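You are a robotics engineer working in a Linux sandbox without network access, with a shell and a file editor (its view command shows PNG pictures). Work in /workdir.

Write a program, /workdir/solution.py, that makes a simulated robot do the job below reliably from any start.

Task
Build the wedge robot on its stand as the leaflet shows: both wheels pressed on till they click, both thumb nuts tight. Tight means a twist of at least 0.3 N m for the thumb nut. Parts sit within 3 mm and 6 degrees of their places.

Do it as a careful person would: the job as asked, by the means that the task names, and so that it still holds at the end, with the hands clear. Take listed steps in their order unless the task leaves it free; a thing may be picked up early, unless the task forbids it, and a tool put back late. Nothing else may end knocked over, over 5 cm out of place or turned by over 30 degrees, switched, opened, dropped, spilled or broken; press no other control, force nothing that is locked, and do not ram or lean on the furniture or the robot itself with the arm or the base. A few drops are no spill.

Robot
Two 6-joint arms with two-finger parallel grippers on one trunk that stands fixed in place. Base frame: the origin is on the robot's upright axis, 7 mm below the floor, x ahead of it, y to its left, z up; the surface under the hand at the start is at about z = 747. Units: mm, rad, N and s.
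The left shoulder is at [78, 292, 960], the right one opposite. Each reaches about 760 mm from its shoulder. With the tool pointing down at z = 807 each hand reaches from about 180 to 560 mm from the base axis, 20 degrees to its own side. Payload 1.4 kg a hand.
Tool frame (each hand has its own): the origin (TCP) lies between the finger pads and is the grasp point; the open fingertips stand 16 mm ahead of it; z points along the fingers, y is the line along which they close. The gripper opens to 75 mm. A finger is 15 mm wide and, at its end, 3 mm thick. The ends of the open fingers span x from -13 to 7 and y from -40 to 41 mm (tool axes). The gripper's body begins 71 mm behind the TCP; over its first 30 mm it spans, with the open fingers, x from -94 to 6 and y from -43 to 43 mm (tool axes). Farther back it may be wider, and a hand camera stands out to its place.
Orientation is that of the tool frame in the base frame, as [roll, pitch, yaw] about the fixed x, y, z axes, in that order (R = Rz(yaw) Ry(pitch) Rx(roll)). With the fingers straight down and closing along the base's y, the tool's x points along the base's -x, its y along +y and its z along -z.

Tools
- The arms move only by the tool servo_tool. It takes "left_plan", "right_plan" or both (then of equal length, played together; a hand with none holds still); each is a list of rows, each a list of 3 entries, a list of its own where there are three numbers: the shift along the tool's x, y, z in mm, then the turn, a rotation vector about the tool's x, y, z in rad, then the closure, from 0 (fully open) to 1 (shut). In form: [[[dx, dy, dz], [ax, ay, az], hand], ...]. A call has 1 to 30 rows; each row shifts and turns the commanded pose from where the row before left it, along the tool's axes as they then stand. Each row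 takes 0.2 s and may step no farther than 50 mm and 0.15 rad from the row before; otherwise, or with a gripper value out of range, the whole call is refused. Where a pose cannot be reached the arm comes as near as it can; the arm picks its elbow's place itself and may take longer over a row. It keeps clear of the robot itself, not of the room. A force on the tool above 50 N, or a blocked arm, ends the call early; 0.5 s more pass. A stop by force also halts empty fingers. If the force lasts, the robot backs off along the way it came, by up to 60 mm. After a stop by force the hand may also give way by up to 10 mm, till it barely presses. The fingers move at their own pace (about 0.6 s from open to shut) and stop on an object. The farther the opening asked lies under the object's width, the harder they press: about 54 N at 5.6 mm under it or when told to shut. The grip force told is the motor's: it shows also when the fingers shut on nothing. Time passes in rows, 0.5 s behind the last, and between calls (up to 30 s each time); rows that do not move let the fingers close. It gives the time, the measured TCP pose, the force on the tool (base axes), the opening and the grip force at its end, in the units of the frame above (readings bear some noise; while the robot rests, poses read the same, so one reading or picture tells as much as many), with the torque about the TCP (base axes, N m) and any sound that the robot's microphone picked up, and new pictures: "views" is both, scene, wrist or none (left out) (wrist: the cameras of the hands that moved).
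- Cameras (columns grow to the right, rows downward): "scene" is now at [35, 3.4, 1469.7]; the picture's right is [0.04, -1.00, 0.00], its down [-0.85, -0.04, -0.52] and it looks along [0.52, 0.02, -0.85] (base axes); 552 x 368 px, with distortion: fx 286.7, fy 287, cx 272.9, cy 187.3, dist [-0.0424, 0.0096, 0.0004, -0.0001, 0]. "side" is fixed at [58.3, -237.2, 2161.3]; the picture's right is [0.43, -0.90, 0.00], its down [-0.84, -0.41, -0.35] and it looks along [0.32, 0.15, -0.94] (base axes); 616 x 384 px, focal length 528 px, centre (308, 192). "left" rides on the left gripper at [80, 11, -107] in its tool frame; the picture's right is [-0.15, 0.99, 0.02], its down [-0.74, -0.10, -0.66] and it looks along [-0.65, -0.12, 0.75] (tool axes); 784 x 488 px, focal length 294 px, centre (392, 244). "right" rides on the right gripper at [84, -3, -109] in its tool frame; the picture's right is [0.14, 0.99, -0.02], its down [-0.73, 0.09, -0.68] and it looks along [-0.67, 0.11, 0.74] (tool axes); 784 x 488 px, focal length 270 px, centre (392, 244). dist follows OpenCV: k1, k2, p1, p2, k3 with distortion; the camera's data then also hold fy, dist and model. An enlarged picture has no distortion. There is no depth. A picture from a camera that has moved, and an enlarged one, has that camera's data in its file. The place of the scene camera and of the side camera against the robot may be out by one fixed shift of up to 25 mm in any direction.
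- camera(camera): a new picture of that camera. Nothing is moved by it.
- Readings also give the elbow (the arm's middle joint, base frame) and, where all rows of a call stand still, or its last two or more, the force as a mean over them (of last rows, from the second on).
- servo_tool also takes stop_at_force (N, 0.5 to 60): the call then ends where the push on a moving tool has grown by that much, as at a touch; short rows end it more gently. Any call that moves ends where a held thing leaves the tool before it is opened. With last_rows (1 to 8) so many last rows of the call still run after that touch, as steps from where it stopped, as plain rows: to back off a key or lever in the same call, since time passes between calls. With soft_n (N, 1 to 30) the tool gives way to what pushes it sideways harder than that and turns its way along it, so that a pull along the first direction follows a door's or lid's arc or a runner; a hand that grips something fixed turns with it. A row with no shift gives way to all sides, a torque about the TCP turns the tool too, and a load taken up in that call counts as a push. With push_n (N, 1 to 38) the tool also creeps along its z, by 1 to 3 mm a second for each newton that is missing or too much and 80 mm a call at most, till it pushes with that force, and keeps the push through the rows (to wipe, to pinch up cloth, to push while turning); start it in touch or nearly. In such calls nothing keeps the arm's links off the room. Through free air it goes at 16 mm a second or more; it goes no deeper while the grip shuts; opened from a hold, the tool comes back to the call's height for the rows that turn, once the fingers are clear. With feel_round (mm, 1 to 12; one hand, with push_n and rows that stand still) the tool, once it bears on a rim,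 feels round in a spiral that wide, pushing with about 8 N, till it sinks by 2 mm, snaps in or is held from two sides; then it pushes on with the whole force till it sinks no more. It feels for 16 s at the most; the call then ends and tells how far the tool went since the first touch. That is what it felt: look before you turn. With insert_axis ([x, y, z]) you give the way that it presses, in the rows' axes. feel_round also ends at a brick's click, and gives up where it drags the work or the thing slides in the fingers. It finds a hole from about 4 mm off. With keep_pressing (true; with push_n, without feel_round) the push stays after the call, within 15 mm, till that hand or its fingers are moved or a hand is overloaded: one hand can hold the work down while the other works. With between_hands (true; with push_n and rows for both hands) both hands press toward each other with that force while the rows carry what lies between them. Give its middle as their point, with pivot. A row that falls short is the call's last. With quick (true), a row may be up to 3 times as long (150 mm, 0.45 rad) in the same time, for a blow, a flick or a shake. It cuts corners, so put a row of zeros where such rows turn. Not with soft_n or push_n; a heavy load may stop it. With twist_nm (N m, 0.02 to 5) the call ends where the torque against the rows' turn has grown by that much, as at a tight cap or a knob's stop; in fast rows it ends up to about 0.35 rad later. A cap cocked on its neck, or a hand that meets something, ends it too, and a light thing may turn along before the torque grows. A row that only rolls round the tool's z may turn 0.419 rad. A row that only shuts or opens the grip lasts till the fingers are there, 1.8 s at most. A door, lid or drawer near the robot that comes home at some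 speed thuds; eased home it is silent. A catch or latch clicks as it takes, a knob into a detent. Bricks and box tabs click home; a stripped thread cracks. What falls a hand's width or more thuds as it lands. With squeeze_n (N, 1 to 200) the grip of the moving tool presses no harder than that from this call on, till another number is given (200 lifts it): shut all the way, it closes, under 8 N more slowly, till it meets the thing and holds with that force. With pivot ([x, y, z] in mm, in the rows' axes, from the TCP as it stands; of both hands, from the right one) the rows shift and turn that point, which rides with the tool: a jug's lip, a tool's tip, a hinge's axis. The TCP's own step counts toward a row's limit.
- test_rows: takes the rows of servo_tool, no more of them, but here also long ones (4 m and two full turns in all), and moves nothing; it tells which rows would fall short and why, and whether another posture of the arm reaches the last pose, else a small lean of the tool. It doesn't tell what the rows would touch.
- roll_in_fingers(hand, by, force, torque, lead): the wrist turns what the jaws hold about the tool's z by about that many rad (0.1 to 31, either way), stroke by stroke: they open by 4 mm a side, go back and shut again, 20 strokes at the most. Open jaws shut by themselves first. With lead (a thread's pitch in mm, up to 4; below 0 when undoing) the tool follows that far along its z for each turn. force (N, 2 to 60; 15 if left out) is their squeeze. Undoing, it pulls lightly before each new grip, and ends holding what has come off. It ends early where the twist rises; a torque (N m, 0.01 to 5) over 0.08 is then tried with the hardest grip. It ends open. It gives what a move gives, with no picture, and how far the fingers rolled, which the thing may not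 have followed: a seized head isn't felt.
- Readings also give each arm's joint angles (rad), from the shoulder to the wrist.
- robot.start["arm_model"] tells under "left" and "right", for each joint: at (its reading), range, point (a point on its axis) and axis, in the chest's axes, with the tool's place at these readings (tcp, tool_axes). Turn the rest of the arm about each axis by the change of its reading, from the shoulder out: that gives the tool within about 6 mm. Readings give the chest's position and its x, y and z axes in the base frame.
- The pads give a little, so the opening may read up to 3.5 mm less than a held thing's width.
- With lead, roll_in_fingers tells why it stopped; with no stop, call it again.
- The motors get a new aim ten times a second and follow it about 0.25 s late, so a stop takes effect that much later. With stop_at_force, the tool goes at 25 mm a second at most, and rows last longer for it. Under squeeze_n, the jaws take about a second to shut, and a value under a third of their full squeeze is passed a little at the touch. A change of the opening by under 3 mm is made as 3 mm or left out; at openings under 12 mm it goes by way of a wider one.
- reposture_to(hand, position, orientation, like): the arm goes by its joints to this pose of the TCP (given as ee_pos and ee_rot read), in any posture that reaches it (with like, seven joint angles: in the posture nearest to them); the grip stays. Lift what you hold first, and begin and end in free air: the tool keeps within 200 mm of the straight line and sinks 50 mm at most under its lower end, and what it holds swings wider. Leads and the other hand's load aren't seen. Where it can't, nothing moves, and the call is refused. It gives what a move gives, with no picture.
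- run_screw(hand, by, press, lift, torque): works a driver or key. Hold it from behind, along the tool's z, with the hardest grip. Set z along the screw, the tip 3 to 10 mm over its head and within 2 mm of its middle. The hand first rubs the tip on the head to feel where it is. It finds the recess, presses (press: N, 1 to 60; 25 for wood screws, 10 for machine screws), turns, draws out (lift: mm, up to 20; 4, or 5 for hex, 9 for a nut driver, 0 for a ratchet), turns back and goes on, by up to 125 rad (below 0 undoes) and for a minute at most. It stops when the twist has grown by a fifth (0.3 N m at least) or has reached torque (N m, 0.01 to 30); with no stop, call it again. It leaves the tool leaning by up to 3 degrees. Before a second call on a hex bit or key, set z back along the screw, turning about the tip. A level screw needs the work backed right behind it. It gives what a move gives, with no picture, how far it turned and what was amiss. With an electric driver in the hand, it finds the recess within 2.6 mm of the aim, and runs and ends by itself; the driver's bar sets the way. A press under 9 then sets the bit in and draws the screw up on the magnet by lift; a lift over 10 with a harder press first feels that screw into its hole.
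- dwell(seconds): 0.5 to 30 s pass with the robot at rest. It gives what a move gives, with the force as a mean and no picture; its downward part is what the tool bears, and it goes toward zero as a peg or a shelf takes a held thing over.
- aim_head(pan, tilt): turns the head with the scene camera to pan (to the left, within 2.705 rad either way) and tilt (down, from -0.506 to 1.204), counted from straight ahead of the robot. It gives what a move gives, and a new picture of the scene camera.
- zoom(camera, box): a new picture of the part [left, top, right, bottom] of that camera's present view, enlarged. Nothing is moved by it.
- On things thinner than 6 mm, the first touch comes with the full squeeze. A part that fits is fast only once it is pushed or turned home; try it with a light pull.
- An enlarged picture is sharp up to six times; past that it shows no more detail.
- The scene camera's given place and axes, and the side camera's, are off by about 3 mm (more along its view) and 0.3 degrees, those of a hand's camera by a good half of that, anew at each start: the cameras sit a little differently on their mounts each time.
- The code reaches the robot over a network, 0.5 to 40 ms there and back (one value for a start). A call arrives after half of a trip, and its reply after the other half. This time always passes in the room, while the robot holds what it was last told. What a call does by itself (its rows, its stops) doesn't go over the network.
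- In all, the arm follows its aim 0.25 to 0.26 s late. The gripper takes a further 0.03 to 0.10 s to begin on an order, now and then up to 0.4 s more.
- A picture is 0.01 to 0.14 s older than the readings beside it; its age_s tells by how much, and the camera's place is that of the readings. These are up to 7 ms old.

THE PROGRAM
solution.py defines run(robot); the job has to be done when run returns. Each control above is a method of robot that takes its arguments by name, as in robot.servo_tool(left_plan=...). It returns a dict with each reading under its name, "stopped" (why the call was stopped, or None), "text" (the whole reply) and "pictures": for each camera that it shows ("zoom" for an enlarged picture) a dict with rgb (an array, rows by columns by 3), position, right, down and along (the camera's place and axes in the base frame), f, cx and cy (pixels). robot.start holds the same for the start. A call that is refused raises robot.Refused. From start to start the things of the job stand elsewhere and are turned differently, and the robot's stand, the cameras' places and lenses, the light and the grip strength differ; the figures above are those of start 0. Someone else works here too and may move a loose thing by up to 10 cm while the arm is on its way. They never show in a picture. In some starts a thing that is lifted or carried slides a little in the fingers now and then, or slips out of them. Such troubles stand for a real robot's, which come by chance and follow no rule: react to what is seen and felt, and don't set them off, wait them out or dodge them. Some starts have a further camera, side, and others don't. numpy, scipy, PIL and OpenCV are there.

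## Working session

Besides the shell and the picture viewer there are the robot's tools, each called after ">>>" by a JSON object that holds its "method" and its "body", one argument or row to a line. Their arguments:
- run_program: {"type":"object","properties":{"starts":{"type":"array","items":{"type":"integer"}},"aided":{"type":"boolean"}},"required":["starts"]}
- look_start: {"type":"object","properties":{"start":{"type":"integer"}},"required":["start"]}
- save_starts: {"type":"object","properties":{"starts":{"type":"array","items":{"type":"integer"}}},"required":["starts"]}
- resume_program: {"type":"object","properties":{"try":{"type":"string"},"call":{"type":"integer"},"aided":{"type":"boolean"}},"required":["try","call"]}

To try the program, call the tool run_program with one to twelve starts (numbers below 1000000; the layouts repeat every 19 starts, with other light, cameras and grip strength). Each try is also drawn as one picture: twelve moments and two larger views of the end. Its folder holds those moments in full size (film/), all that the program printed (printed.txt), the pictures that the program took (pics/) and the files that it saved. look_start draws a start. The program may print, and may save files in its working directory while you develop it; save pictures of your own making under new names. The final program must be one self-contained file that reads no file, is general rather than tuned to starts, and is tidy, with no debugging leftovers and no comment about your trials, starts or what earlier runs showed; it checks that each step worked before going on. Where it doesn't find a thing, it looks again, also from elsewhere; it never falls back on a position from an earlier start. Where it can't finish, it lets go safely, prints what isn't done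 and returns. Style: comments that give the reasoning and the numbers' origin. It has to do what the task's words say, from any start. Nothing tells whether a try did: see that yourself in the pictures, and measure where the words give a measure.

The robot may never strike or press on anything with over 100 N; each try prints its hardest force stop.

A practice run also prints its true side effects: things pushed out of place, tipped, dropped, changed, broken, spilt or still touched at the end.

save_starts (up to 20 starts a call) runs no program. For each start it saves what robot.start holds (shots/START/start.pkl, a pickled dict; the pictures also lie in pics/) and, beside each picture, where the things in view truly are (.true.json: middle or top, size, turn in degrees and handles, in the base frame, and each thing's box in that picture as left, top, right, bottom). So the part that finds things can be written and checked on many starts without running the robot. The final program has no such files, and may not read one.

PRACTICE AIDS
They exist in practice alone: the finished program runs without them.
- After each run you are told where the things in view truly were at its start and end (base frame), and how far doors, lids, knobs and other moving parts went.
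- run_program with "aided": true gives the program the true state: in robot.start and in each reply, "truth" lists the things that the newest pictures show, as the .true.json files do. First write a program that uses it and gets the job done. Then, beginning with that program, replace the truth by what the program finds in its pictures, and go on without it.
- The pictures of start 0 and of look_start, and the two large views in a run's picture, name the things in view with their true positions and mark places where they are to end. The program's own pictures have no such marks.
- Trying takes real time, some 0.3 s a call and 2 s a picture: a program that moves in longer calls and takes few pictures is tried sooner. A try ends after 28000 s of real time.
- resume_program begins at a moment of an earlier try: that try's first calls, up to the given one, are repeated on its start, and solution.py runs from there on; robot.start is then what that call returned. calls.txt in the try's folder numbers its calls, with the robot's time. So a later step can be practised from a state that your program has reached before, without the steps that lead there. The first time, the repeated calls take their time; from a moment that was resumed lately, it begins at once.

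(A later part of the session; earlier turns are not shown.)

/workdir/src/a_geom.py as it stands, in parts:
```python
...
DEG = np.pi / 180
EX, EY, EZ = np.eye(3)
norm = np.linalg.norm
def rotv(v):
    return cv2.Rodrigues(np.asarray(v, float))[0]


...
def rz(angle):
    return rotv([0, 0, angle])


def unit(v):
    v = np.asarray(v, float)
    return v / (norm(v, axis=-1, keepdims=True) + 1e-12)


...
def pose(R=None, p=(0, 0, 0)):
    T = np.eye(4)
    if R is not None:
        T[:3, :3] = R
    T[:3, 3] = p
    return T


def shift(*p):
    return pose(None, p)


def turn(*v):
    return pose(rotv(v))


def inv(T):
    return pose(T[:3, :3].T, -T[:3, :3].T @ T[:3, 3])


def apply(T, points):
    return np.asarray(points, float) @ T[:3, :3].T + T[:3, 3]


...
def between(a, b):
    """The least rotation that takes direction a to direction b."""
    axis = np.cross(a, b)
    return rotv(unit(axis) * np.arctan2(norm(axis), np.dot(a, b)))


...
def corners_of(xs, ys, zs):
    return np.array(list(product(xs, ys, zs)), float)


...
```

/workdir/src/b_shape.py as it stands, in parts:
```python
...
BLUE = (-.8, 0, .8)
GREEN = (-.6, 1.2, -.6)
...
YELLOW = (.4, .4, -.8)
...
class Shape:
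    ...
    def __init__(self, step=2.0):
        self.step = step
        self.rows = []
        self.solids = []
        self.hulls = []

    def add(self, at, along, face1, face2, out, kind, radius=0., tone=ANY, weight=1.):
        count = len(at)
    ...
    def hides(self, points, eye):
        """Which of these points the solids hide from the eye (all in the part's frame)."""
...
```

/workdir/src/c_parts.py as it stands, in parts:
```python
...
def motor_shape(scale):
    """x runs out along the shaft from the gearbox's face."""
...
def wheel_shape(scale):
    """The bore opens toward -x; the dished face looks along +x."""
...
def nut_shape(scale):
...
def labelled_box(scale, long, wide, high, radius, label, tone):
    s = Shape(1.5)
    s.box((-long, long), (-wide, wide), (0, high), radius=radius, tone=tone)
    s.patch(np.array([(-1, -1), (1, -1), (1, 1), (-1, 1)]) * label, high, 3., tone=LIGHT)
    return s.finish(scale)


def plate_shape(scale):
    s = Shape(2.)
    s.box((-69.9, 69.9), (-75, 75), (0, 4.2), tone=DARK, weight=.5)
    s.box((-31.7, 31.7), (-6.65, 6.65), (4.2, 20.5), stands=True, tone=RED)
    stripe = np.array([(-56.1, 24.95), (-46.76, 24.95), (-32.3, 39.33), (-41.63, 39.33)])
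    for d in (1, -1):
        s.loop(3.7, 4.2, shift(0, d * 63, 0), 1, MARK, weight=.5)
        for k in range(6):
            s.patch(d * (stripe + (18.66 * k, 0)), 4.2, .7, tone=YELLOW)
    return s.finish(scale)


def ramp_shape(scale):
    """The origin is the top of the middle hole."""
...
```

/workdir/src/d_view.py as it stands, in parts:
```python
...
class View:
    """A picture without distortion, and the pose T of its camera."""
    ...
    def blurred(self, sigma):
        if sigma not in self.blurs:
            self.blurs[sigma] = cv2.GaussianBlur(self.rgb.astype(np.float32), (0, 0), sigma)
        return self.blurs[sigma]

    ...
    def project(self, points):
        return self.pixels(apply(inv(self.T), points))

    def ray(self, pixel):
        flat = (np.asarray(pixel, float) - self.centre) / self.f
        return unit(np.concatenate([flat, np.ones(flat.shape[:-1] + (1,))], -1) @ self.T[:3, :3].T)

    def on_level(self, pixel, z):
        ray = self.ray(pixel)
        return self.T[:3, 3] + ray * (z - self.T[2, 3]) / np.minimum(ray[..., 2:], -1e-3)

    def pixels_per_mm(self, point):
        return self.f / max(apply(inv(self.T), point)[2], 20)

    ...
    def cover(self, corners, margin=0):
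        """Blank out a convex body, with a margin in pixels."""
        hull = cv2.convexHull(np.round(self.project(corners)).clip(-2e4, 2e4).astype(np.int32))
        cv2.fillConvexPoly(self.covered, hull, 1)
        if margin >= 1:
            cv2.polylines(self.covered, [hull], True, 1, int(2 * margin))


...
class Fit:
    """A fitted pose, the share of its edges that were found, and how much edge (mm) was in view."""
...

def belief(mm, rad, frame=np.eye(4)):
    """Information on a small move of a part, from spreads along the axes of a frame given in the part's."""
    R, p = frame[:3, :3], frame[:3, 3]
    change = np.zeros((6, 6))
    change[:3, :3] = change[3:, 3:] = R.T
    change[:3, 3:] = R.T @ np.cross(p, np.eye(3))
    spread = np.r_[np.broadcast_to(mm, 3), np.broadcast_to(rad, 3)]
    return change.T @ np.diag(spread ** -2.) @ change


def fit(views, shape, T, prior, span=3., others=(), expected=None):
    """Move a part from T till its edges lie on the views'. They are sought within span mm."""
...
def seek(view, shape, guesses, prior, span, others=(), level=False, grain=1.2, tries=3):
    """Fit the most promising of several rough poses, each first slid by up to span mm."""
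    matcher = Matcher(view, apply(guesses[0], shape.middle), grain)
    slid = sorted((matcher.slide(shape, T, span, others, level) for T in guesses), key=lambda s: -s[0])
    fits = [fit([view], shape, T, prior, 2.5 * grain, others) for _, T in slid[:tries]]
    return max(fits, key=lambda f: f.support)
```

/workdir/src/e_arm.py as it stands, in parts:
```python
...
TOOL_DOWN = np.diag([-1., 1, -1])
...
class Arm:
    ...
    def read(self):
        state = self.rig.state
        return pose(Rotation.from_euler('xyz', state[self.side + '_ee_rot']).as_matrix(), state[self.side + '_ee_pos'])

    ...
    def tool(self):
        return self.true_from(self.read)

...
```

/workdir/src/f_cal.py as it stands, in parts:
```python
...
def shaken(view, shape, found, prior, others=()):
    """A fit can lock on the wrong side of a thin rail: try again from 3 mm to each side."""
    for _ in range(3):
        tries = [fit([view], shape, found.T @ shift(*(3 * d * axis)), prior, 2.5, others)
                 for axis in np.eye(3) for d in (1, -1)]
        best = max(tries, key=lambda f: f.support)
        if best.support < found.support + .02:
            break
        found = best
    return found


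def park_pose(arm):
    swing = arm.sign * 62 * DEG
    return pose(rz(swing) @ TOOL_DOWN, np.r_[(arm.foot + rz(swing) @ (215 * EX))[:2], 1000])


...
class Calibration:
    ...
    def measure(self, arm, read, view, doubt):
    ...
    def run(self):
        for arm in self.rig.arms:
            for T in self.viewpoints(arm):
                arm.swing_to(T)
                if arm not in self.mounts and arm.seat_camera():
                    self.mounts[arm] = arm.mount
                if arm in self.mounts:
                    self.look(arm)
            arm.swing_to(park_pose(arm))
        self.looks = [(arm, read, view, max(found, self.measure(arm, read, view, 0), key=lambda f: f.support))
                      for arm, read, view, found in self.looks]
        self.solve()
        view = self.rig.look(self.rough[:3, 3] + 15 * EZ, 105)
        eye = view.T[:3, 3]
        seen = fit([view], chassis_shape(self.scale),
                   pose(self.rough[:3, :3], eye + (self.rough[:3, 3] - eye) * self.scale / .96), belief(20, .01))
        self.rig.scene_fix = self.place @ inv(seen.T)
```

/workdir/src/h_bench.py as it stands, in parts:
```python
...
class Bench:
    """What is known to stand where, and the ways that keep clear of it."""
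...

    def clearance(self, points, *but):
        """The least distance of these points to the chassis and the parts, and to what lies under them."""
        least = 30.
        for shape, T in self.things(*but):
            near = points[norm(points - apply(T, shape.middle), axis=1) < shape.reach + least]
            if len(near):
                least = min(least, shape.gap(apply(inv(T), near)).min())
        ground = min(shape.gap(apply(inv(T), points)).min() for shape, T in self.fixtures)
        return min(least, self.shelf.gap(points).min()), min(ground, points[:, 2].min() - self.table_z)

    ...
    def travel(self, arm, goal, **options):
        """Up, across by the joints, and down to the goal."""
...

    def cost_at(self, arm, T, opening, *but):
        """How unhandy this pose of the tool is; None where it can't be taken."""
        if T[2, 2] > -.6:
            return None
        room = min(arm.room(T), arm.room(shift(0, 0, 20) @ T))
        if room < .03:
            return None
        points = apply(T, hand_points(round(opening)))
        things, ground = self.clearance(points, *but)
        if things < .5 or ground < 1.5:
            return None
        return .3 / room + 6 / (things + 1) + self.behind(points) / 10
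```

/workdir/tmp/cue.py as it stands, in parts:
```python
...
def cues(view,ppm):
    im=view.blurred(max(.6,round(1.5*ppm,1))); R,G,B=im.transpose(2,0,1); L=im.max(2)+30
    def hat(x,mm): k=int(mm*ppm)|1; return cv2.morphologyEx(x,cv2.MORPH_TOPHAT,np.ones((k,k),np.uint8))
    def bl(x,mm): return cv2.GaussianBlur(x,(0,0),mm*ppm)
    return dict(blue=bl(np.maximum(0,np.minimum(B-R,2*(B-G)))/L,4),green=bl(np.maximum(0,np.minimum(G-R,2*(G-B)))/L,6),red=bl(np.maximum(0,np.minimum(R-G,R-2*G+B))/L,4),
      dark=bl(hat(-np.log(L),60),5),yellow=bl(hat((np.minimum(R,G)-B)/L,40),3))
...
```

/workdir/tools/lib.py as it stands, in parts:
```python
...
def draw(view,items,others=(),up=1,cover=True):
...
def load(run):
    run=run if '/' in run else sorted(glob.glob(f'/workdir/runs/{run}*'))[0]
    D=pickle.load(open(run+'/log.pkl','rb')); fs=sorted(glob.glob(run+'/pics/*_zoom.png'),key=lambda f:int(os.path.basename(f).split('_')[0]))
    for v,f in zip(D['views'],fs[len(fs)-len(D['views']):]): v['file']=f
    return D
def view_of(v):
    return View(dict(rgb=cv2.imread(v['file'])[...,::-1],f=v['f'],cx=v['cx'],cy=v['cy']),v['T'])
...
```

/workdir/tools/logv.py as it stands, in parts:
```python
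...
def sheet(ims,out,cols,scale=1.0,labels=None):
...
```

>>> {"method": "run_program", "body": {
  "starts": [20,22,24,26,27,28,29,33],
  "aided": true
}}

```text
start 20: the program ran to its end; ended at 28 s after 17 calls; force stops 0; side effects: none; picture: runs/016_start20/film.png
truly, at the start (base frame, mm): gear motor middle [414.0, 37.0, 755.0], turned -166.0 degrees; gear motor middle [355.0, -273.0, 755.0], turned -8.0 degrees; battery pack middle [431.0, 104.0, 755.0], turned 137.0 degrees; radio receiver middle [181.0, -423.0, 754.0], turned -110.0 degrees; front ramp middle [528.0, 55.0, 760.0], turned 83.0 degrees; top plate middle [421.0, -405.0, 755.0], turned 20.0 degrees; robot wheel middle [341.0, 56.0, 767.0], turned 92.0 degrees; robot wheel middle [258.0, -281.0, 767.0], turned 49.0 degrees; thumb nut middle [267.0, -387.0, 752.0], turned 150.0 degrees; thumb nut middle [384.0, 243.0, 752.0], turned 62.0 degrees; robot chassis middle [401.0, -124.0, 784.0], turned -105.0 degrees; wedge work board middle [392.0, -121.0, 753.0], turned -105.0 degrees; wedge robot leaflet middle [687.0, -307.0, 869.0], turned -115.0 degrees
truly, at the end (base frame, mm): gear motor middle [414.0, 37.0, 755.0], turned -166.0 degrees; gear motor middle [355.0, -273.0, 755.0], turned -8.0 degrees; battery pack middle [431.0, 104.0, 755.0], turned 137.0 degrees; radio receiver middle [181.0, -423.0, 754.0], turned -110.0 degrees; front ramp middle [528.0, 55.0, 760.0], turned 83.0 degrees; top plate middle [421.0, -405.0, 755.0], turned 20.0 degrees; robot wheel middle [341.0, 56.0, 767.0], turned 92.0 degrees; robot wheel middle [258.0, -281.0, 767.0], turned 49.0 degrees; thumb nut middle [267.0, -387.0, 752.0], turned 150.0 degrees; thumb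 nut middle [384.0, 243.0, 752.0], turned 62.0 degrees; robot chassis middle [401.0, -124.0, 784.0], turned -105.0 degrees; wedge work board middle [392.0, -121.0, 753.0], turned -105.0 degrees; wedge robot leaflet middle [687.0, -307.0, 869.0], turned -115.0 degrees

start 22: the program ran to its end; ended at 29 s after 17 calls; force stops 0; side effects: none; picture: runs/016_start22/film.png
truly, at the start (base frame, mm): gear motor middle [333.0, -10.0, 751.0], turned 90.0 degrees; gear motor middle [311.0, -312.0, 751.0], turned 100.0 degrees; battery pack middle [376.0, 203.0, 750.0], turned -74.0 degrees; radio receiver middle [333.0, 107.0, 749.0], turned 85.0 degrees; front ramp middle [440.0, -1.0, 756.0], turned 119.0 degrees; top plate middle [368.0, -452.0, 750.0], turned -86.0 degrees; robot wheel middle [266.0, 37.0, 763.0], turned -110.0 degrees; robot wheel middle [244.0, -350.0, 763.0], turned -85.0 degrees; thumb nut middle [220.0, -237.0, 747.0], turned 161.0 degrees; thumb nut middle [268.0, -287.0, 747.0], turned 2.0 degrees; robot chassis middle [354.0, -162.0, 780.0], turned -94.0 degrees; wedge work board middle [344.0, -161.0, 749.0], turned -94.0 degrees; wedge robot leaflet middle [679.0, -99.0, 864.0], turned -104.0 degrees
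truly, at the end (base frame, mm): gear motor middle [333.0, -10.0, 751.0], turned 90.0 degrees; gear motor middle [311.0, -312.0, 751.0], turned 100.0 degrees; battery pack middle [376.0, 203.0, 750.0], turned -74.0 degrees; radio receiver middle [333.0, 107.0, 749.0], turned 85.0 degrees; front ramp middle [440.0, -1.0, 756.0], turned 119.0 degrees; top plate middle [368.0, -452.0, 750.0], turned -86.0 degrees; robot wheel middle [266.0, 37.0, 763.0], turned -110.0 degrees; robot wheel middle [244.0, -350.0, 763.0], turned -85.0 degrees; thumb nut middle [220.0, -237.0, 747.0], turned 161.0 degrees; thumb nut middle [268.0, -287.0, 747.0], turned 2.0 degrees; robot chassis middle [354.0, -162.0, 780.0], turned -94.0 degrees; wedge work board middle [344.0, -161.0, 749.0], turned -94.0 degrees; wedge robot leaflet middle [679.0, -99.0, 864.0], turned -104.0 degrees

start 24: the program ran to its end; ended at 28 s after 17 calls; force stops 0; side effects: none; picture: runs/016_start24/film.png
truly, at the start (base frame, mm): gear motor middle [380.0, 129.0, 763.0], turned -14.0 degrees; gear motor middle [309.0, -121.0, 763.0], turned 108.0 degrees; battery pack middle [261.0, 269.0, 763.0], turned 111.0 degrees; radio receiver middle [231.0, 113.0, 762.0], turned -89.0 degrees; front ramp middle [498.0, 330.0, 768.0], turned 153.0 degrees; top plate middle [430.0, -307.0, 763.0], turned 57.0 degrees; robot wheel middle [279.0, 211.0, 776.0], turned -14.0 degrees; robot wheel middle [232.0, -173.0, 776.0], turned 173.0 degrees; thumb nut middle [273.0, -133.0, 760.0], turned 81.0 degrees; thumb nut middle [312.0, -387.0, 751.0], turned 95.0 degrees; robot chassis middle [356.0, 7.0, 793.0], turned -97.0 degrees; wedge work board middle [347.0, 8.0, 761.0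], turned -97.0 degrees; wedge robot leaflet middle [660.0, 62.0, 877.0], turned -89.0 degrees
truly, at the end (base frame, mm): gear motor middle [380.0, 129.0, 763.0], turned -14.0 degrees; gear motor middle [309.0, -121.0, 763.0], turned 108.0 degrees; battery pack middle [261.0, 269.0, 763.0], turned 111.0 degrees; radio receiver middle [231.0, 113.0, 762.0], turned -89.0 degrees; front ramp middle [498.0, 330.0, 768.0], turned 153.0 degrees; top plate middle [430.0, -307.0, 763.0], turned 57.0 degrees; robot wheel middle [279.0, 211.0, 776.0], turned -14.0 degrees; robot wheel middle [232.0, -173.0, 776.0], turned 173.0 degrees; thumb nut middle [273.0, -133.0, 760.0], turned 81.0 degrees; thumb nut middle [312.0, -387.0, 751.0], turned 95.0 degrees; robot chassis middle [356.0, 7.0, 793.0], turned -97.0 degrees; wedge work board middle [347.0, 8.0, 761.0], turned -97.0 degrees; wedge robot leaflet middle [660.0, 62.0, 877.0], turned -89.0 degrees

start 26: the program ran to its end; ended at 29 s after 17 calls; force stops 0; side effects: none; picture: runs/016_start26/film.png
truly, at the start (base frame, mm): gear motor middle [357.0, 122.0, 766.0], turned -136.0 degrees; gear motor middle [331.0, -194.0, 766.0], turned -161.0 degrees; battery pack middle [230.0, 143.0, 766.0], turned 77.0 degrees; radio receiver middle [295.0, 276.0, 765.0], turned -19.0 degrees; front ramp middle [481.0, 167.0, 771.0], turned -109.0 degrees; top plate middle [402.0, -376.0, 766.0], turned -92.0 degrees; robot wheel middle [288.0, 131.0, 778.0], turned 77.0 degrees; robot wheel middle [232.0, -234.0, 778.0], turned -102.0 degrees; thumb nut middle [211.0, -307.0, 763.0], turned 46.0 degrees; thumb nut middle [233.0, -54.0, 763.0], turned -40.0 degrees; robot chassis middle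 [357.0, -39.0, 794.0], turned -97.0 degrees; wedge work board middle [347.0, -38.0, 764.0], turned -97.0 degrees; wedge robot leaflet middle [688.0, 12.0, 880.0], turned -102.0 degrees
truly, at the end (base frame, mm): gear motor middle [357.0, 122.0, 766.0], turned -136.0 degrees; gear motor middle [331.0, -194.0, 766.0], turned -161.0 degrees; battery pack middle [230.0, 143.0, 766.0], turned 77.0 degrees; radio receiver middle [295.0, 276.0, 765.0], turned -19.0 degrees; front ramp middle [481.0, 167.0, 771.0], turned -109.0 degrees; top plate middle [402.0, -376.0, 766.0], turned -92.0 degrees; robot wheel middle [288.0, 131.0, 778.0], turned 77.0 degrees; robot wheel middle [232.0, -234.0, 778.0], turned -102.0 degrees; thumb nut middle [211.0, -307.0, 763.0], turned 46.0 degrees; thumb nut middle [233.0, -54.0, 763.0], turned -40.0 degrees; robot chassis middle [357.0, -39.0, 794.0], turned -97.0 degrees; wedge work board middle [347.0, -38.0, 764.0], turned -97.0 degrees

start 27: the program ran to its end; ended at 29 s after 17 calls; force stops 0; side effects: none; picture: runs/016_start27/film.png
truly, at the start (base frame, mm): gear motor middle [359.0, 44.0, 757.0], turned 24.0 degrees; gear motor middle [315.0, -196.0, 757.0], turned -116.0 degrees; battery pack middle [228.0, -10.0, 756.0], turned 127.0 degrees; radio receiver middle [397.0, 177.0, 755.0], turned 165.0 degrees; front ramp middle [506.0, 10.0, 761.0], turned -94.0 degrees; top plate middle [454.0, -254.0, 756.0], turned -16.0 degrees; robot wheel middle [290.0, 100.0, 768.0], turned 86.0 degrees; robot wheel middle [245.0, -247.0, 768.0], turned 173.0 degrees; thumb nut middle [250.0, -319.0, 753.0], turned 132.0 degrees; thumb nut middle [187.0, -370.0, 753.0], turned 3.0 degrees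; robot chassis middle [363.0, -73.0, 785.0], turned -97.0 degrees; wedge work board middle [354.0, -72.0, 755.0], turned -97.0 degrees; wedge robot leaflet middle [693.0, -88.0, 871.0], turned -86.0 degrees
truly, at the end (base frame, mm): gear motor middle [359.0, 44.0, 757.0], turned 24.0 degrees; gear motor middle [315.0, -196.0, 757.0], turned -116.0 degrees; battery pack middle [228.0, -10.0, 756.0], turned 127.0 degrees; radio receiver middle [397.0, 177.0, 755.0], turned 165.0 degrees; front ramp middle [506.0, 10.0, 761.0], turned -94.0 degrees; top plate middle [454.0, -254.0, 756.0], turned -16.0 degrees; robot wheel middle [290.0, 100.0, 768.0], turned 86.0 degrees; robot wheel middle [245.0, -247.0, 768.0], turned 173.0 degrees; thumb nut middle [250.0, -319.0, 753.0], turned 132.0 degrees; thumb nut middle [187.0, -370.0, 753.0], turned 3.0 degrees; robot chassis middle [363.0, -73.0, 785.0], turned -97.0 degrees; wedge work board middle [354.0, -72.0, 755.0], turned -97.0 degrees

start 28: the program ran to its end; ended at 27 s after 17 calls; force stops 0; side effects: none; picture: runs/016_start28/film.png
truly, at the start (base frame, mm): gear motor middle [397.0, 171.0, 755.0], turned 172.0 degrees; gear motor middle [495.0, -101.0, 755.0], turned -89.0 degrees; battery pack middle [270.0, 273.0, 754.0], turned -177.0 degrees; radio receiver middle [407.0, 321.0, 753.0], turned -166.0 degrees; front ramp middle [489.0, 243.0, 760.0], turned -78.0 degrees; top plate middle [600.0, -307.0, 754.0], turned -68.0 degrees; robot wheel middle [319.0, 184.0, 767.0], turned 130.0 degrees; robot wheel middle [398.0, -175.0, 767.0], turned -153.0 degrees; thumb nut middle [305.0, -72.0, 748.0], turned 57.0 degrees; thumb nut middle [364.0, -147.0,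 751.0], turned 115.0 degrees; robot chassis middle [465.0, 20.0, 784.0], turned -76.0 degrees; wedge work board middle [456.0, 17.0, 753.0], turned -76.0 degrees
truly, at the end (base frame, mm): gear motor middle [397.0, 171.0, 755.0], turned 172.0 degrees; gear motor middle [495.0, -101.0, 755.0], turned -89.0 degrees; battery pack middle [270.0, 273.0, 754.0], turned -177.0 degrees; radio receiver middle [407.0, 321.0, 753.0], turned -166.0 degrees; front ramp middle [489.0, 243.0, 760.0], turned -78.0 degrees; top plate middle [600.0, -307.0, 754.0], turned -68.0 degrees; robot wheel middle [319.0, 184.0, 767.0], turned 130.0 degrees; robot wheel middle [398.0, -175.0, 767.0], turned -153.0 degrees; thumb nut middle [305.0, -72.0, 748.0], turned 57.0 degrees; thumb nut middle [364.0, -147.0, 751.0], turned 115.0 degrees; robot chassis middle [465.0, 20.0, 784.0], turned -76.0 degrees; wedge work board middle [456.0, 17.0, 753.0], turned -76.0 degrees

start 29: the program ran to its end; ended at 27 s after 17 calls; force stops 0; side effects: none; picture: runs/016_start29/film.png
truly, at the start (base frame, mm): gear motor middle [417.0, 190.0, 769.0], turned -13.0 degrees; gear motor middle [399.0, -130.0, 769.0], turned -63.0 degrees; battery pack middle [309.0, 161.0, 768.0], turned -47.0 degrees; radio receiver middle [229.0, 54.0, 763.0], turned 176.0 degrees; front ramp middle [512.0, 286.0, 774.0], turned 68.0 degrees; top plate middle [445.0, -301.0, 768.0], turned 66.0 degrees; robot wheel middle [327.0, 212.0, 781.0], turned -81.0 degrees; robot wheel middle [297.0, -160.0, 781.0], turned 120.0 degrees; thumb nut middle [244.0, -357.0, 757.0], turned -160.0 degrees; thumb nut middle [289.0, -32.0, 765.0], turned -118.0 degrees; robot chassis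 middle [413.0, 28.0, 798.0], turned -94.0 degrees; wedge work board middle [403.0, 28.0, 767.0], turned -94.0 degrees
truly, at the end (base frame, mm): gear motor middle [417.0, 190.0, 769.0], turned -13.0 degrees; gear motor middle [399.0, -130.0, 769.0], turned -63.0 degrees; battery pack middle [309.0, 161.0, 768.0], turned -47.0 degrees; radio receiver middle [229.0, 54.0, 763.0], turned 176.0 degrees; front ramp middle [512.0, 286.0, 774.0], turned 68.0 degrees; top plate middle [445.0, -301.0, 768.0], turned 66.0 degrees; robot wheel middle [327.0, 212.0, 781.0], turned -81.0 degrees; robot wheel middle [297.0, -160.0, 781.0], turned 120.0 degrees; thumb nut middle [244.0, -357.0, 757.0], turned -160.0 degrees; thumb nut middle [289.0, -32.0, 765.0], turned -118.0 degrees; robot chassis middle [413.0, 28.0, 798.0], turned -94.0 degrees; wedge work board middle [403.0, 28.0, 767.0], turned -94.0 degrees

start 33: the program ran to its end; ended at 28 s after 17 calls; force stops 0; side effects: none; picture: runs/016_start33/film.png
truly, at the start (base frame, mm): gear motor middle [367.0, 102.0, 751.0], turned 119.0 degrees; gear motor middle [546.0, -138.0, 751.0], turned -90.0 degrees; battery pack middle [333.0, 177.0, 751.0], turned 123.0 degrees; radio receiver middle [446.0, -151.0, 750.0], turned -178.0 degrees; front ramp middle [435.0, 177.0, 756.0], turned 145.0 degrees; top plate middle [736.0, -227.0, 751.0], turned -70.0 degrees; robot wheel middle [288.0, 101.0, 763.0], turned 115.0 degrees; robot wheel middle [483.0, -233.0, 763.0], turned -150.0 degrees; thumb nut middle [484.0, -285.0, 748.0], turned -19.0 degrees; thumb nut middle [335.0, 11.0, 748.0], turned -69.0 degrees; robot chassis middle [473.0, -15.0, 781.0], turned -60.0 degrees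; wedge work board middle [464.0, -20.0, 749.0], turned -60.0 degrees
truly, at the end (base frame, mm): gear motor middle [367.0, 102.0, 751.0], turned 119.0 degrees; gear motor middle [546.0, -138.0, 751.0], turned -90.0 degrees; battery pack middle [333.0, 177.0, 751.0], turned 123.0 degrees; radio receiver middle [446.0, -151.0, 750.0], turned -178.0 degrees; front ramp middle [435.0, 177.0, 756.0], turned 145.0 degrees; top plate middle [736.0, -227.0, 751.0], turned -70.0 degrees; robot wheel middle [288.0, 101.0, 763.0], turned 115.0 degrees; robot wheel middle [483.0, -233.0, 763.0], turned -150.0 degrees; thumb nut middle [484.0, -285.0, 748.0], turned -19.0 degrees; thumb nut middle [335.0, 11.0, 748.0], turned -69.0 degrees; robot chassis middle [473.0, -15.0, 781.0], turned -60.0 degrees; wedge work board middle [464.0, -20.0, 749.0], turned -60.0 degrees
```

```bash
cd /workdir; cat runs/016*/dev.txt; ls -l --time-style=full-iso runs/016*/dev.txt | cut -c30-
```

```text
[17] 20.67
[17] 19.66
[17] 19.6
[17] 21.52
[17] 21.18
[17] 18.93
[17] 19.65
[17] 20.22
027-01-05 03:32:56.143664333 +0000 runs/016_start20/dev.txt
027-01-05 03:33:29.495665927 +0000 runs/016_start22/dev.txt
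027-01-05 03:33:01.763664601 +0000 runs/016_start24/dev.txt
027-01-05 03:32:56.815664365 +0000 runs/016_start26/dev.txt
027-01-05 03:32:56.399664345 +0000 runs/016_start27/dev.txt
027-01-05 03:33:29.019665904 +0000 runs/016_start28/dev.txt
027-01-05 03:33:26.755665796 +0000 runs/016_start29/dev.txt
027-01-05 03:33:22.823665608 +0000 runs/016_start33/dev.txt
```

```bash
cd /workdir; python3 - <<'EOF'
exec(open('/workdir/tools/lib.py').read())
ims=[];lab=[]
for r in ('016_start27','016_start33'):
    D=load(r)
    for v in D['views'][2:]: ims.append(cv2.resize(view_of(v).rgb,(552,368))); lab.append(f"{v['n']} {v['camera']}")
sheet(ims,'tmp/a.png',4,.8,lab)
EOF
```

```text
(no output)
```

View /workdir/tmp/a.png

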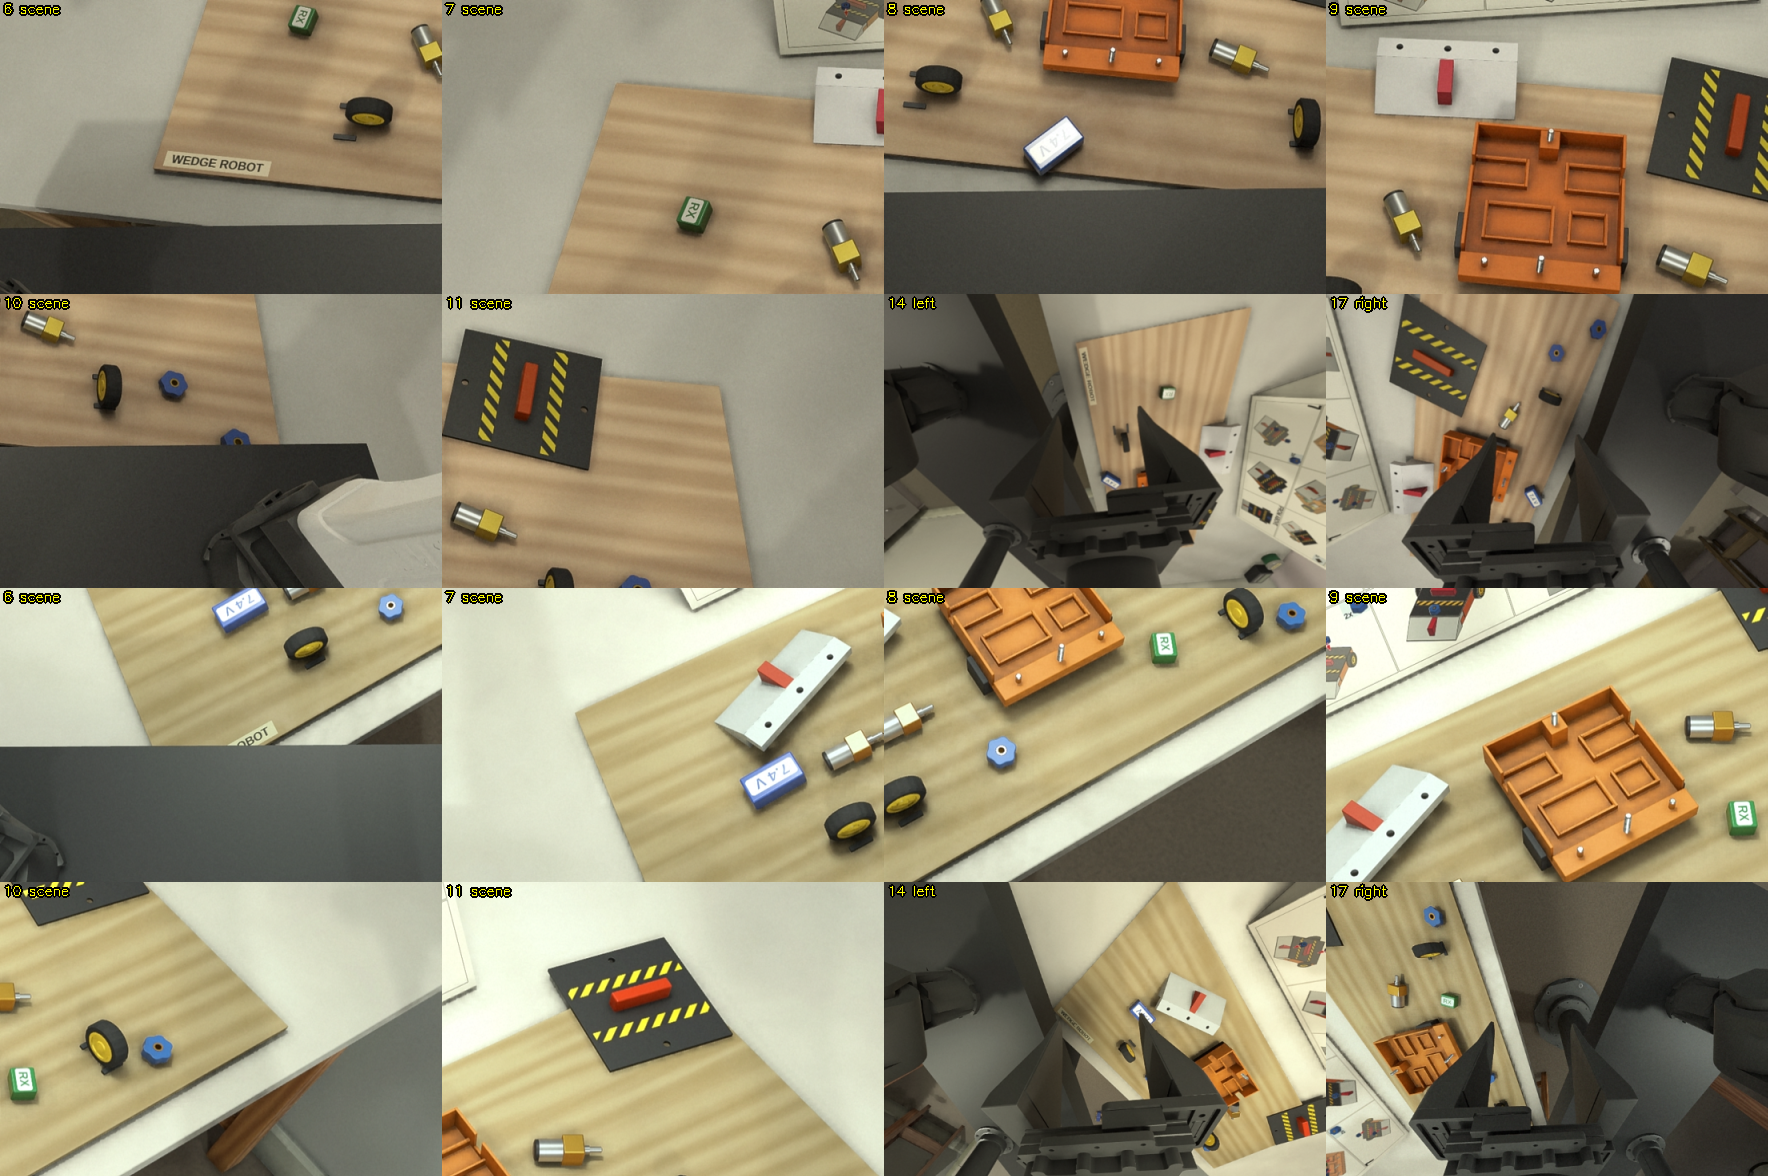

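```bash
cd /workdir && python3 - <<'EOF'
import re
def sub(f,a,b):
    s=open(f).read(); assert a in s,(f,a); open(f,'w').write(s.replace(a,b,1))
sub('src/b_shape.py',"        self.hulls = []\n","        self.hulls = []\n        self.repeats = []\n")
sub('src/c_parts.py',"4.2, .7, tone=YELLOW)\n","4.2, .7, tone=YELLOW)\n        s.repeats.append(shift(d * 18.66 * scale, 0, 0))\n")
sub('src/c_parts.py',"\n\n\n\nALONG_X","\n\n\nALONG_X")
sub('src/d_view.py',"""    fits = [fit([view], shape, T, prior, 2.5 * grain, others) for _, T in slid[:tries]]
    return max(fits, key=lambda f: f.support)
""","""    found = best_of(fit([view], shape, T, prior, 2.5 * grain, others) for _, T in slid[:tries])
    # A fit to a repeating pattern can be one repeat out.
    return best_of([found] + [fit([view], shape, found.T @ step, prior, 2.5, others) for step in shape.repeats])
""")
sub('src/d_view.py',"def belief(","def best_of(fits):\n    return max(fits, key=lambda found: found.support)\n\n\ndef belief(")
sub('src/f_cal.py',"max(tries, key=lambda f: f.support)","best_of(tries)")
sub('src/f_cal.py',"max(found, self.measure(arm, read, view, 0), key=lambda f: f.support)","best_of([found, self.measure(arm, read, view, 0)])")
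EOF
cat > src/g_kit.py <<'EOF'


# --------------------------------------------------------------- the kit

class Grip:
    """The tool's pose in a part's frame, the width between the pads, and how much less it is liked."""

    def __init__(self, T, width, cost):
        self.T, self.width, self.cost = T, width, cost


def grips_from_above(spot, width, yaws, cost=0., leans=range(-30, 51, 5), rest=np.eye(4)):
    """Grips whose fingertips reach down to a spot; a lean above 0 lowers the camera's side."""
    grips = []
    for yaw, lean in product(yaws, leans):
        R = rz(yaw * DEG) @ TOOL_DOWN @ rotv([0, -lean * DEG, 0])
        # The pads' middle lies 10 mm ahead of the TCP, the tips' corners 16.3 mm, and 7 mm to each side.
        low = min((R @ (x, 0, 16.3))[2] for x in (-7, 7))
        T = inv(rest) @ pose(R, apply(rest, spot) - (*(10 * R[:2, 2]), low))
        grips.append(Grip(T, width, cost + (lean / 20) ** 2))
    return grips


class Kind:
    """A sort of part.

    cue: the colour that gives it away; turns: the turns that leave it the same;
    rests: the ways it can lie, the usual one first; seats: its poses on the chassis;
    out: the direction in which it leaves a seat; entry: how far out it first touches.
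    """

    def __init__(self, name, shape, cue, turns, rests, grips, seats, entry, out=EZ):
        self.name, self.shape, self.cue, self.turns = name, shape, cue, turns
        self.grips, self.seats, self.entry, self.out = grips, seats, entry, out
        self.rests = [np.eye(4)] + rests

    def lying(self, point, yaw, rest):
        """The pose in which it rests on a level, with its middle over a point of that level."""
        T = turn(0, 0, yaw) @ rest @ shift(*-self.shape.middle)
        return shift(*point) @ shift(0, 0, -apply(T, self.shape.corners)[:, 2].min()) @ T

    def yaws(self, rest, step):
        """Yaws so many degrees apart, as far as they differ."""
        alike = sum((rest @ t @ inv(rest))[2, 2] > .99 for t in self.turns)
        return np.arange(0, 360 / alike, step) * DEG


def kit(scale):
    """The leaflet's parts in the leaflet's order. Chassis frame: x to the right, y to the motors, z up."""
    def grips(spot, width, *more, **options):
        return grips_from_above(scale * np.array(spot), scale * width, *more, **options)

    def seat(x, y, z, yaw=0):
        return pose(rz(yaw * DEG), scale * np.array([x, y, z]))

    def turns(count, axis=EZ):
        return [turn(*(axis * 2 * np.pi * k / count)) for k in range(count)]

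    def box(name, cue, long, wide, high, looks, at):
        middle = (0, 0, high / 2)
        both = [grip for options in ({}, overturned) for grip in grips(middle, 2 * wide, [0, 180], **options)
                + grips(middle, 2 * long, [90, 270], long / 50, **options)]
        return Kind(name, labelled_box(scale, long, wide, high, *looks), cue, turns(2), [on_side, on_end, on_top],
                    both, [at], 7 * scale)

    on_side, on_end, on_top = turn(np.pi / 2, 0, 0), turn(0, np.pi / 2, 0), turn(np.pi, 0, 0)
    overturned = dict(rest=on_top, leans=(40, 45, 50))
    return [
        Kind('motor', motor_shape(scale), 'odd', turns(4, EX), [inv(on_end)],
             grips((-12, 0, -1.5), 22, [180]) + grips((-12, 0, -2), 22, [0], 1),
             [seat(-66.5, 34, 15, 180), seat(66.5, 34, 15)], 8 * scale),
        Kind('wheel', wheel_shape(scale), 'dark', turns(24, EX), [on_end, inv(on_end)],
             grips((0, 0, -9), 48, [0, 180]), [seat(-80.5, 34, 15, 180), seat(80.5, 34, 15)], 12 * scale, EX),
        box('receiver', 'green', 14, 12, 19, (1.8, (12.57, 7.34), GREEN), seat(40, -16, 4)),
        box('battery', 'blue', 28, 15, 21, (2.3, (24.9, 9.2), BLUE), seat(-22, -16, 4)),
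        Kind('ramp', ramp_shape(scale), 'red', turns(1), [turn(-40 * DEG, 0, 0)],
             grips((0, -41, -12.5), 13.5, [90], leans=range(0, 46, 5))
             + grips((0, -41, -12.5), 13.5, [270], .5, leans=range(-30, 16, 5)), [seat(0, -63, 28)], 27 * scale),
        Kind('plate', plate_shape(scale), 'red', turns(2), [],
             grips((0, 0, 7), 13.3, [0, 180]) + grips((0, 0, 7), 63.4, [90, 270], 4), [seat(0, 0, 28)], 15 * scale),
        Kind('nut', nut_shape(scale), 'blue', turns(6), [on_top, on_side, on_end],
             grips((0, 0, 4), 27, [0]) + grips((0, 0, 11), 27, [0], **overturned),
             [seat(0, -63, 32), seat(0, 63, 32)], 11 * scale),
    ]


class Part:
    def __init__(self, kind, T):
        self.kind, self.shape, self.T = kind, kind.shape, T
        self.seat = None
        # A wheel's outline is the same from both sides.
        self.faced = kind.name != 'wheel'

    @property
    def middle(self):
        return apply(self.T, self.shape.middle)
EOF
cat > src/i_find.py <<'EOF'


# --------------------------------------------------------- finding parts

class Plan:
    """A view redrawn from straight above, one pixel a millimetre, in the board's frame."""

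    # The board with a hand's width round it, which is as far as anyone moves a part.
    CORNER, SIZE = np.array([-490, -265]), (980, 510)

    def __init__(self, bench, view):
        self.bench, self.view = bench, view
        cells = np.dstack(np.meshgrid(*map(np.arange, self.SIZE)))
        self.pixels = view.project(self.point(cells)).astype(np.float32)
        self.colour = cv2.GaussianBlur(cv2.remap(view.blurred(.8), self.pixels, None, cv2.INTER_LINEAR,
                                                 borderMode=cv2.BORDER_REFLECT), (0, 0), 1)
        view.cover(corners_of((60, 172), (-410, 410), (880, 893)))
        self.covered = view.covered
        self.cues = {}

    def point(self, cell):
        """The place of a cell, at half a part's height."""
        flat = np.asarray(cell) + self.CORNER
        return apply(self.bench.board, np.concatenate([flat, np.full(flat.shape[:-1] + (1,), 12)], -1))

    def cue(self, name):
        if name not in self.cues:
            r, g, b = self.colour.transpose(2, 0, 1) / (self.colour.max(2) + 30)
            if name in ('dark', 'odd'):
                around = cv2.medianBlur(self.colour.astype(np.uint8), 91)
                change = np.log((self.colour + 30) / (around + 30.))
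                # A shadow dims all colours alike; steel and brass differ from wood in hue.
                cue = -change.max(2) - .5 if name == 'dark' else np.ptp(change, axis=2) - .12
            else:
                cue = {'blue': np.minimum(b - r, 2 * (b - g)), 'green': np.minimum(g - r, 2 * (g - b)),
                       'red': np.minimum(r - g, r - 2 * g + b)}[name] - .04
            self.cues[name] = np.maximum(cue, 0)
        return self.cues[name]

    def open_ground(self, things):
        """1 where the view shows something other than the robot and these things."""
        view = self.view
        view.covered = self.covered.copy()
        for shape, T in things:
            if apply(inv(view.T) @ T, shape.corners)[:, 2].min() > 10:
                view.cover(apply(T, shape.corners), 4 * view.pixels_per_mm(T[:3, 3]))
        return 1 - cv2.remap(view.covered, self.pixels, None, cv2.INTER_NEAREST, borderValue=1)


class Finder:
    """Colour proposes where a part may lie; its edges in a closer picture decide."""

    def __init__(self, bench):
        self.bench = bench
        self.bare = None

    def missing(self, kind):
        return sum(part.kind is kind for part in self.bench.parts) < len(kind.seats)

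    def guesses(self, kind, view, point):
        """Sets of poses for a part seen at about this point, the likeliest set first."""
        bench = self.bench
        step = np.clip(400 / kind.shape.reach, 6, 15)

        def lying(rest, level):
            foot = np.r_[view.on_level(view.project(point), level + 12)[:2], level]
            return [kind.lying(foot, yaw, rest) for yaw in kind.yaws(rest, step)]

        def tipped(poses, axes):
            return [about(apply(T, kind.shape.middle), axis) @ T for T in poses for axis in axes]

        level, brink = bench.ground_at(point)
        yield lying(kind.rests[0], level)
        if brink is not None:
            yield tipped(lying(kind.rests[0], bench.board_z - 4), [brink * angle for angle in (.25, .5, .75)])
        for rest in kind.rests[1:]:
            yield lying(rest, level)

    def identify(self, kind, view, point, things):
        found = Fit(None)
        for guesses in self.guesses(kind, view, point):
            prior = belief((10, 10, 4), (.05, .05, .2), pose(guesses[0][:3, :3].T))
            found = best_of([found, seek(view, kind.shape, guesses, prior, min(kind.shape.reach, 32), things,
                                         level=True, grain=np.clip(kind.shape.reach / 30, .9, 2))])
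            if found.support > .8:
                break
        return found

    def scan(self, camera, plans, kinds):
        """Add the missing parts of these kinds that the plans show."""
        bench = self.bench
        # The large parts first, so that their colours don't pass for small ones.
        for kind in sorted(kinds, key=lambda kind: (kind.cue == 'odd', kind.cue == 'dark', -kind.shape.reach)):
            tried = np.ones(Plan.SIZE[::-1], np.float32)
            for _ in range(6):
                if not self.missing(kind):
                    break
                things = bench.things()
                known = things + bench.fixtures[1:]
                cue = np.max([plan.cue(kind.cue) * plan.open_ground(known) for plan in plans], axis=0)
                cue = cv2.GaussianBlur(cue * tried, (0, 0), 8)
                cell = np.unravel_index(cue.argmax(), cue.shape)[::-1]
                if cue.max() < .012:
                    break
                point = plans[0].point(cell)
                found = self.identify(kind, camera.look(point, kind.shape.reach + 30), point, things)
                if found.support > .66 and found.length > 3 * kind.shape.reach:
                    bench.parts.append(Part(kind, found.T))
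                else:
                    cv2.circle(tried, (int(cell[0]), int(cell[1])), 28, 0, -1)

    def from_head(self, kinds):
        bench = self.bench
        bench.park()
        plans = [Plan(bench, bench.rig.look(apply(bench.board, (x, y, 10)), 140))
                 for x, y in product((-300, 0, 300), (-110, 90))]
        if self.bare is None:
            marked = np.min([np.where(plan.open_ground([]), plan.cue('odd') + plan.cue('dark'), 1)
                             for plan in plans], axis=0)
            self.bare = cv2.distanceTransform((marked < .12).astype(np.uint8), cv2.DIST_L2, 3)
        self.scan(bench.rig, plans, kinds)

    def bare_round(self, point):
        """How far from this point the first look showed nothing on the board, not even a wheel's chock."""
        u, v = (apply(inv(self.bench.board), point)[:2] - Plan.CORNER).astype(int)
        return self.bare[v, u]

    def from_hand(self, arm, kinds):
        self.scan(arm, [Plan(self.bench, arm.look())], kinds)

    def search(self, kinds):
        """With the head first; then with the hands, which also see the strip that the robot's shelf hides."""
        bench = self.bench
        if any(map(self.missing, kinds)):
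            self.from_head(kinds)
        for (x, y), arm in product(((250, 230), (250, -30), (400, 250), (400, 30)), bench.rig.arms[::-1]):
            if not any(map(self.missing, kinds)):
                break
            bench.park(arm)
            arm.closure = 0.
            bench.travel(arm, pose(rz(-arm.sign * 100 * DEG) @ TOOL_DOWN @ rotv([0, .2, 0]),
                                   (x, arm.sign * y, bench.board_z + (190 if x < 300 else 150))))
            self.from_hand(arm, kinds)
EOF
python3 - <<'EOF'
def sub(f,a,b):
    s=open(f).read(); assert a in s,(f,a); open(f,'w').write(s.replace(a,b,1))
sub('/workdir/src/a_geom.py',"def inv(T):","def about(point, v):\n    \"\"\"A turn about an axis through a point.\"\"\"\n    return shift(*point) @ turn(*v) @ shift(*-point)\n\n\ndef inv(T):")
sub('/workdir/src/h_bench.py',"    def clearance(",'''    def move_chassis(self, T):
        for part in self.parts:
            if part.seat is not None:
                part.T = T @ inv(self.place) @ part.T
        self.place = T

    def ground_at(self, point):
        """The height of what a part there lies on and, at the board's edge, the axis that it may tip about."""
        local = apply(inv(self.board), point)[:2]
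        beyond = np.abs(local) - self.scale * np.array([390, 165])
        outward = self.board[:3, beyond.argmax()] * np.sign(local[beyond.argmax()])
        brink = np.cross(EZ, outward) if abs(beyond.max()) < 25 else None
        return (self.board_z if beyond.max() < 0 else self.table_z), brink

    def clearance(''')
sub('/workdir/src/h_bench.py',"    def cost_at(",'''    def park(self, *but):
        for arm in self.rig.arms:
            if arm not in but and norm(arm.tool[:3, 3] - park_pose(arm)[:3, 3]) > 50:
                self.travel(arm, park_pose(arm))

    def cost_at(''')
EOF
cat > tools/sub.py <<'EOF'
def sub(f,a,b):
    f='/workdir/src/'+f if '/' not in f else f
    s=open(f).read(); assert s.count(a)==1,(f,a,s.count(a)); open(f,'w').write(s.replace(a,b,1))
EOF
cat > tmp/find_test.py <<'EOF'
exec(open('/workdir/tools/lib.py').read())
class Cam:
    arms=[]
    def __init__(s,views): s.views=views; s.n=0
    def look(s,point,radius):
        s.n+=1; V0=s.views[0]; eye=V0.T[:3,3]; ray=unit(point-eye); T=pose(between(V0.T[:3,2],ray)@V0.T[:3,:3],eye); f=min(184/radius,1.9)*norm(point-eye)
        V=View(dict(rgb=np.zeros((368,552,3),np.uint8),f=f,cx=276,cy=184),T); P=eye+500*V.ray(np.dstack(np.meshgrid(np.arange(552),np.arange(368))))
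        for W in sorted(s.views,key=lambda W:-np.abs((W.project(point)-(276,184))/(276,184)).max()):
            cv2.remap(W.rgb,W.project(P).astype(np.float32),None,cv2.INTER_CUBIC,V.rgb,cv2.BORDER_TRANSPARENT)
        return V
_id=Finder.identify; REC=[]
def ident(s,kind,view,point,things):
    F=_id(s,kind,view,point,things); REC.append((kind,view,F)); return F
Finder.identify=ident; ims=[]; lab=[]
for r in sys.argv[1:]:
    D=load('016_start'+r); cam=Cam([view_of(v) for v in D['views'][2:8]]); b=Bench(cam,.96,D['place']); f=Finder(b); t=time.time(); REC.clear(); f.from_head(b.kinds)
    print(r,f'{time.time()-t:.0f}s',cam.n,'missing',[k.name for k in b.kinds if f.missing(k)],' '.join(f"{k.name[:3]}{'+' if any(p.T is F.T for p in b.parts) else '-'}{F.support*100:.0f}/{F.length/k.shape.reach:.1f}" for k,v,F in REC))
    V=cam.look(b.board[:3,3],300); ims.append(draw(V,[(p.shape,p.T) for p in b.parts])[60:330]); lab.append(r)
    ims.append(cv2.resize(np.dstack([np.clip(f.bare*6,0,255).astype(np.uint8)[::-1]]*3),(552,270))); lab.append('')
sheet(ims,'tmp/a.png',4,.8,lab)
EOF
python3 tmp/find_test.py 20 22 24 26 27 28 29 33
```

```text
20 13s 24 missing ['wheel', 'receiver'] pla+90/12.4 ram+91/16.2 bat-29/5.4 bat-31/5.4 bat+99/9.1 nut+97/12.5 nut+99/12.4 whe-50/2.4 whe-13/10.1 whe-42/2.4 whe-34/8.4 whe-42/2.3 whe-41/2.3 mot-36/6.3 mot-37/6.9 mot+76/6.7 mot-39/6.7 mot+84/6.8
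22 9s 19 missing [] pla+87/11.3 ram+94/16.6 bat+91/9.2 rec+91/8.3 nut+95/12.5 nut-47/4.7 nut+97/12.9 whe-4/9.6 whe+97/8.3 whe-38/2.4 whe+93/8.1 mot+75/7.2 mot+71/6.7
24 9s 19 missing [] pla+100/11.5 ram+86/16.0 bat-43/5.5 bat-41/6.0 bat+97/9.1 rec+87/8.2 nut+97/12.4 nut+93/12.8 whe-25/9.5 whe+96/8.6 whe+89/8.0 mot+82/7.1 mot+78/7.0
26 7s 17 missing [] pla+90/11.6 ram+90/17.5 bat-28/5.4 bat+97/9.0 rec+93/8.3 nut+97/12.7 nut+83/13.1 whe+98/8.5 whe+100/8.4 mot+85/7.2 mot+73/6.7
27 14s 23 missing ['motor', 'nut'] pla-21/8.5 pla+97/12.0 ram+88/16.9 bat-33/4.5 bat-22/5.5 bat+87/9.1 rec+84/8.2 nut+97/12.6 nut-61/12.5 whe+96/8.3 whe+99/8.5 mot+77/7.0 mot-64/7.0 mot-32/7.1 mot-49/4.1 mot-46/3.6 mot-19/6.2
28 10s 20 missing [] pla+87/11.1 ram+87/17.9 bat-36/9.0 bat-34/5.6 bat+97/9.0 rec+86/8.1 nut+81/11.9 nut+98/12.7 whe-24/8.2 whe-41/2.4 whe+100/8.8 whe+99/8.9 mot+85/7.0 mot+70/6.7
29 10s 19 missing [] pla+99/12.0 ram+89/16.0 bat-45/5.5 bat-35/4.3 bat+97/9.2 rec+90/8.0 nut+94/12.5 nut+91/12.7 whe-17/9.3 whe+100/8.8 whe+90/8.4 mot+85/7.2 mot+74/6.9
33 12s 24 missing ['wheel'] pla+92/10.9 ram+91/16.5 bat-25/5.7 bat+88/9.1 rec+83/8.2 nut+98/12.1 nut+93/12.6 whe-50/2.3 whe-12/10.4 whe-14/9.4 whe-32/8.0 whe-9/10.2 whe+98/8.6 mot-38/7.2 mot-38/7.1 mot+90/7.0 mot-36/7.2 mot+70/6.8
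```

```bash
cd /workdir && python3 - <<'EOF'
s=open('tmp/find_test.py').read()
s=s.replace("    V=cam.look(b.board[:3,3],300); ims.append(draw(V,[(p.shape,p.T) for p in b.parts])[60:330]); lab.append(r)\n    ims.append(cv2.resize(np.dstack([np.clip(f.bare*6,0,255).astype(np.uint8)[::-1]]*3),(552,270))); lab.append('')\nsheet(ims,'tmp/a.png',4,.8,lab)",
"""    for k,v,F in REC:
        if k.name in('motor','wheel') and F.support<.8: ims.append(draw(v,[(k.shape,F.T)] if F.T is not None else [])[64:304,156:396]); lab.append(f'{r} {k.name} {F.support:.2f}')
sheet(ims,'tmp/a.png',8,.9,lab)""")
open('tmp/find_test.py','w').write(s)
EOF
python3 tmp/find_test.py 20 27 33 >/dev/null && echo ok
```

```text
ok
```

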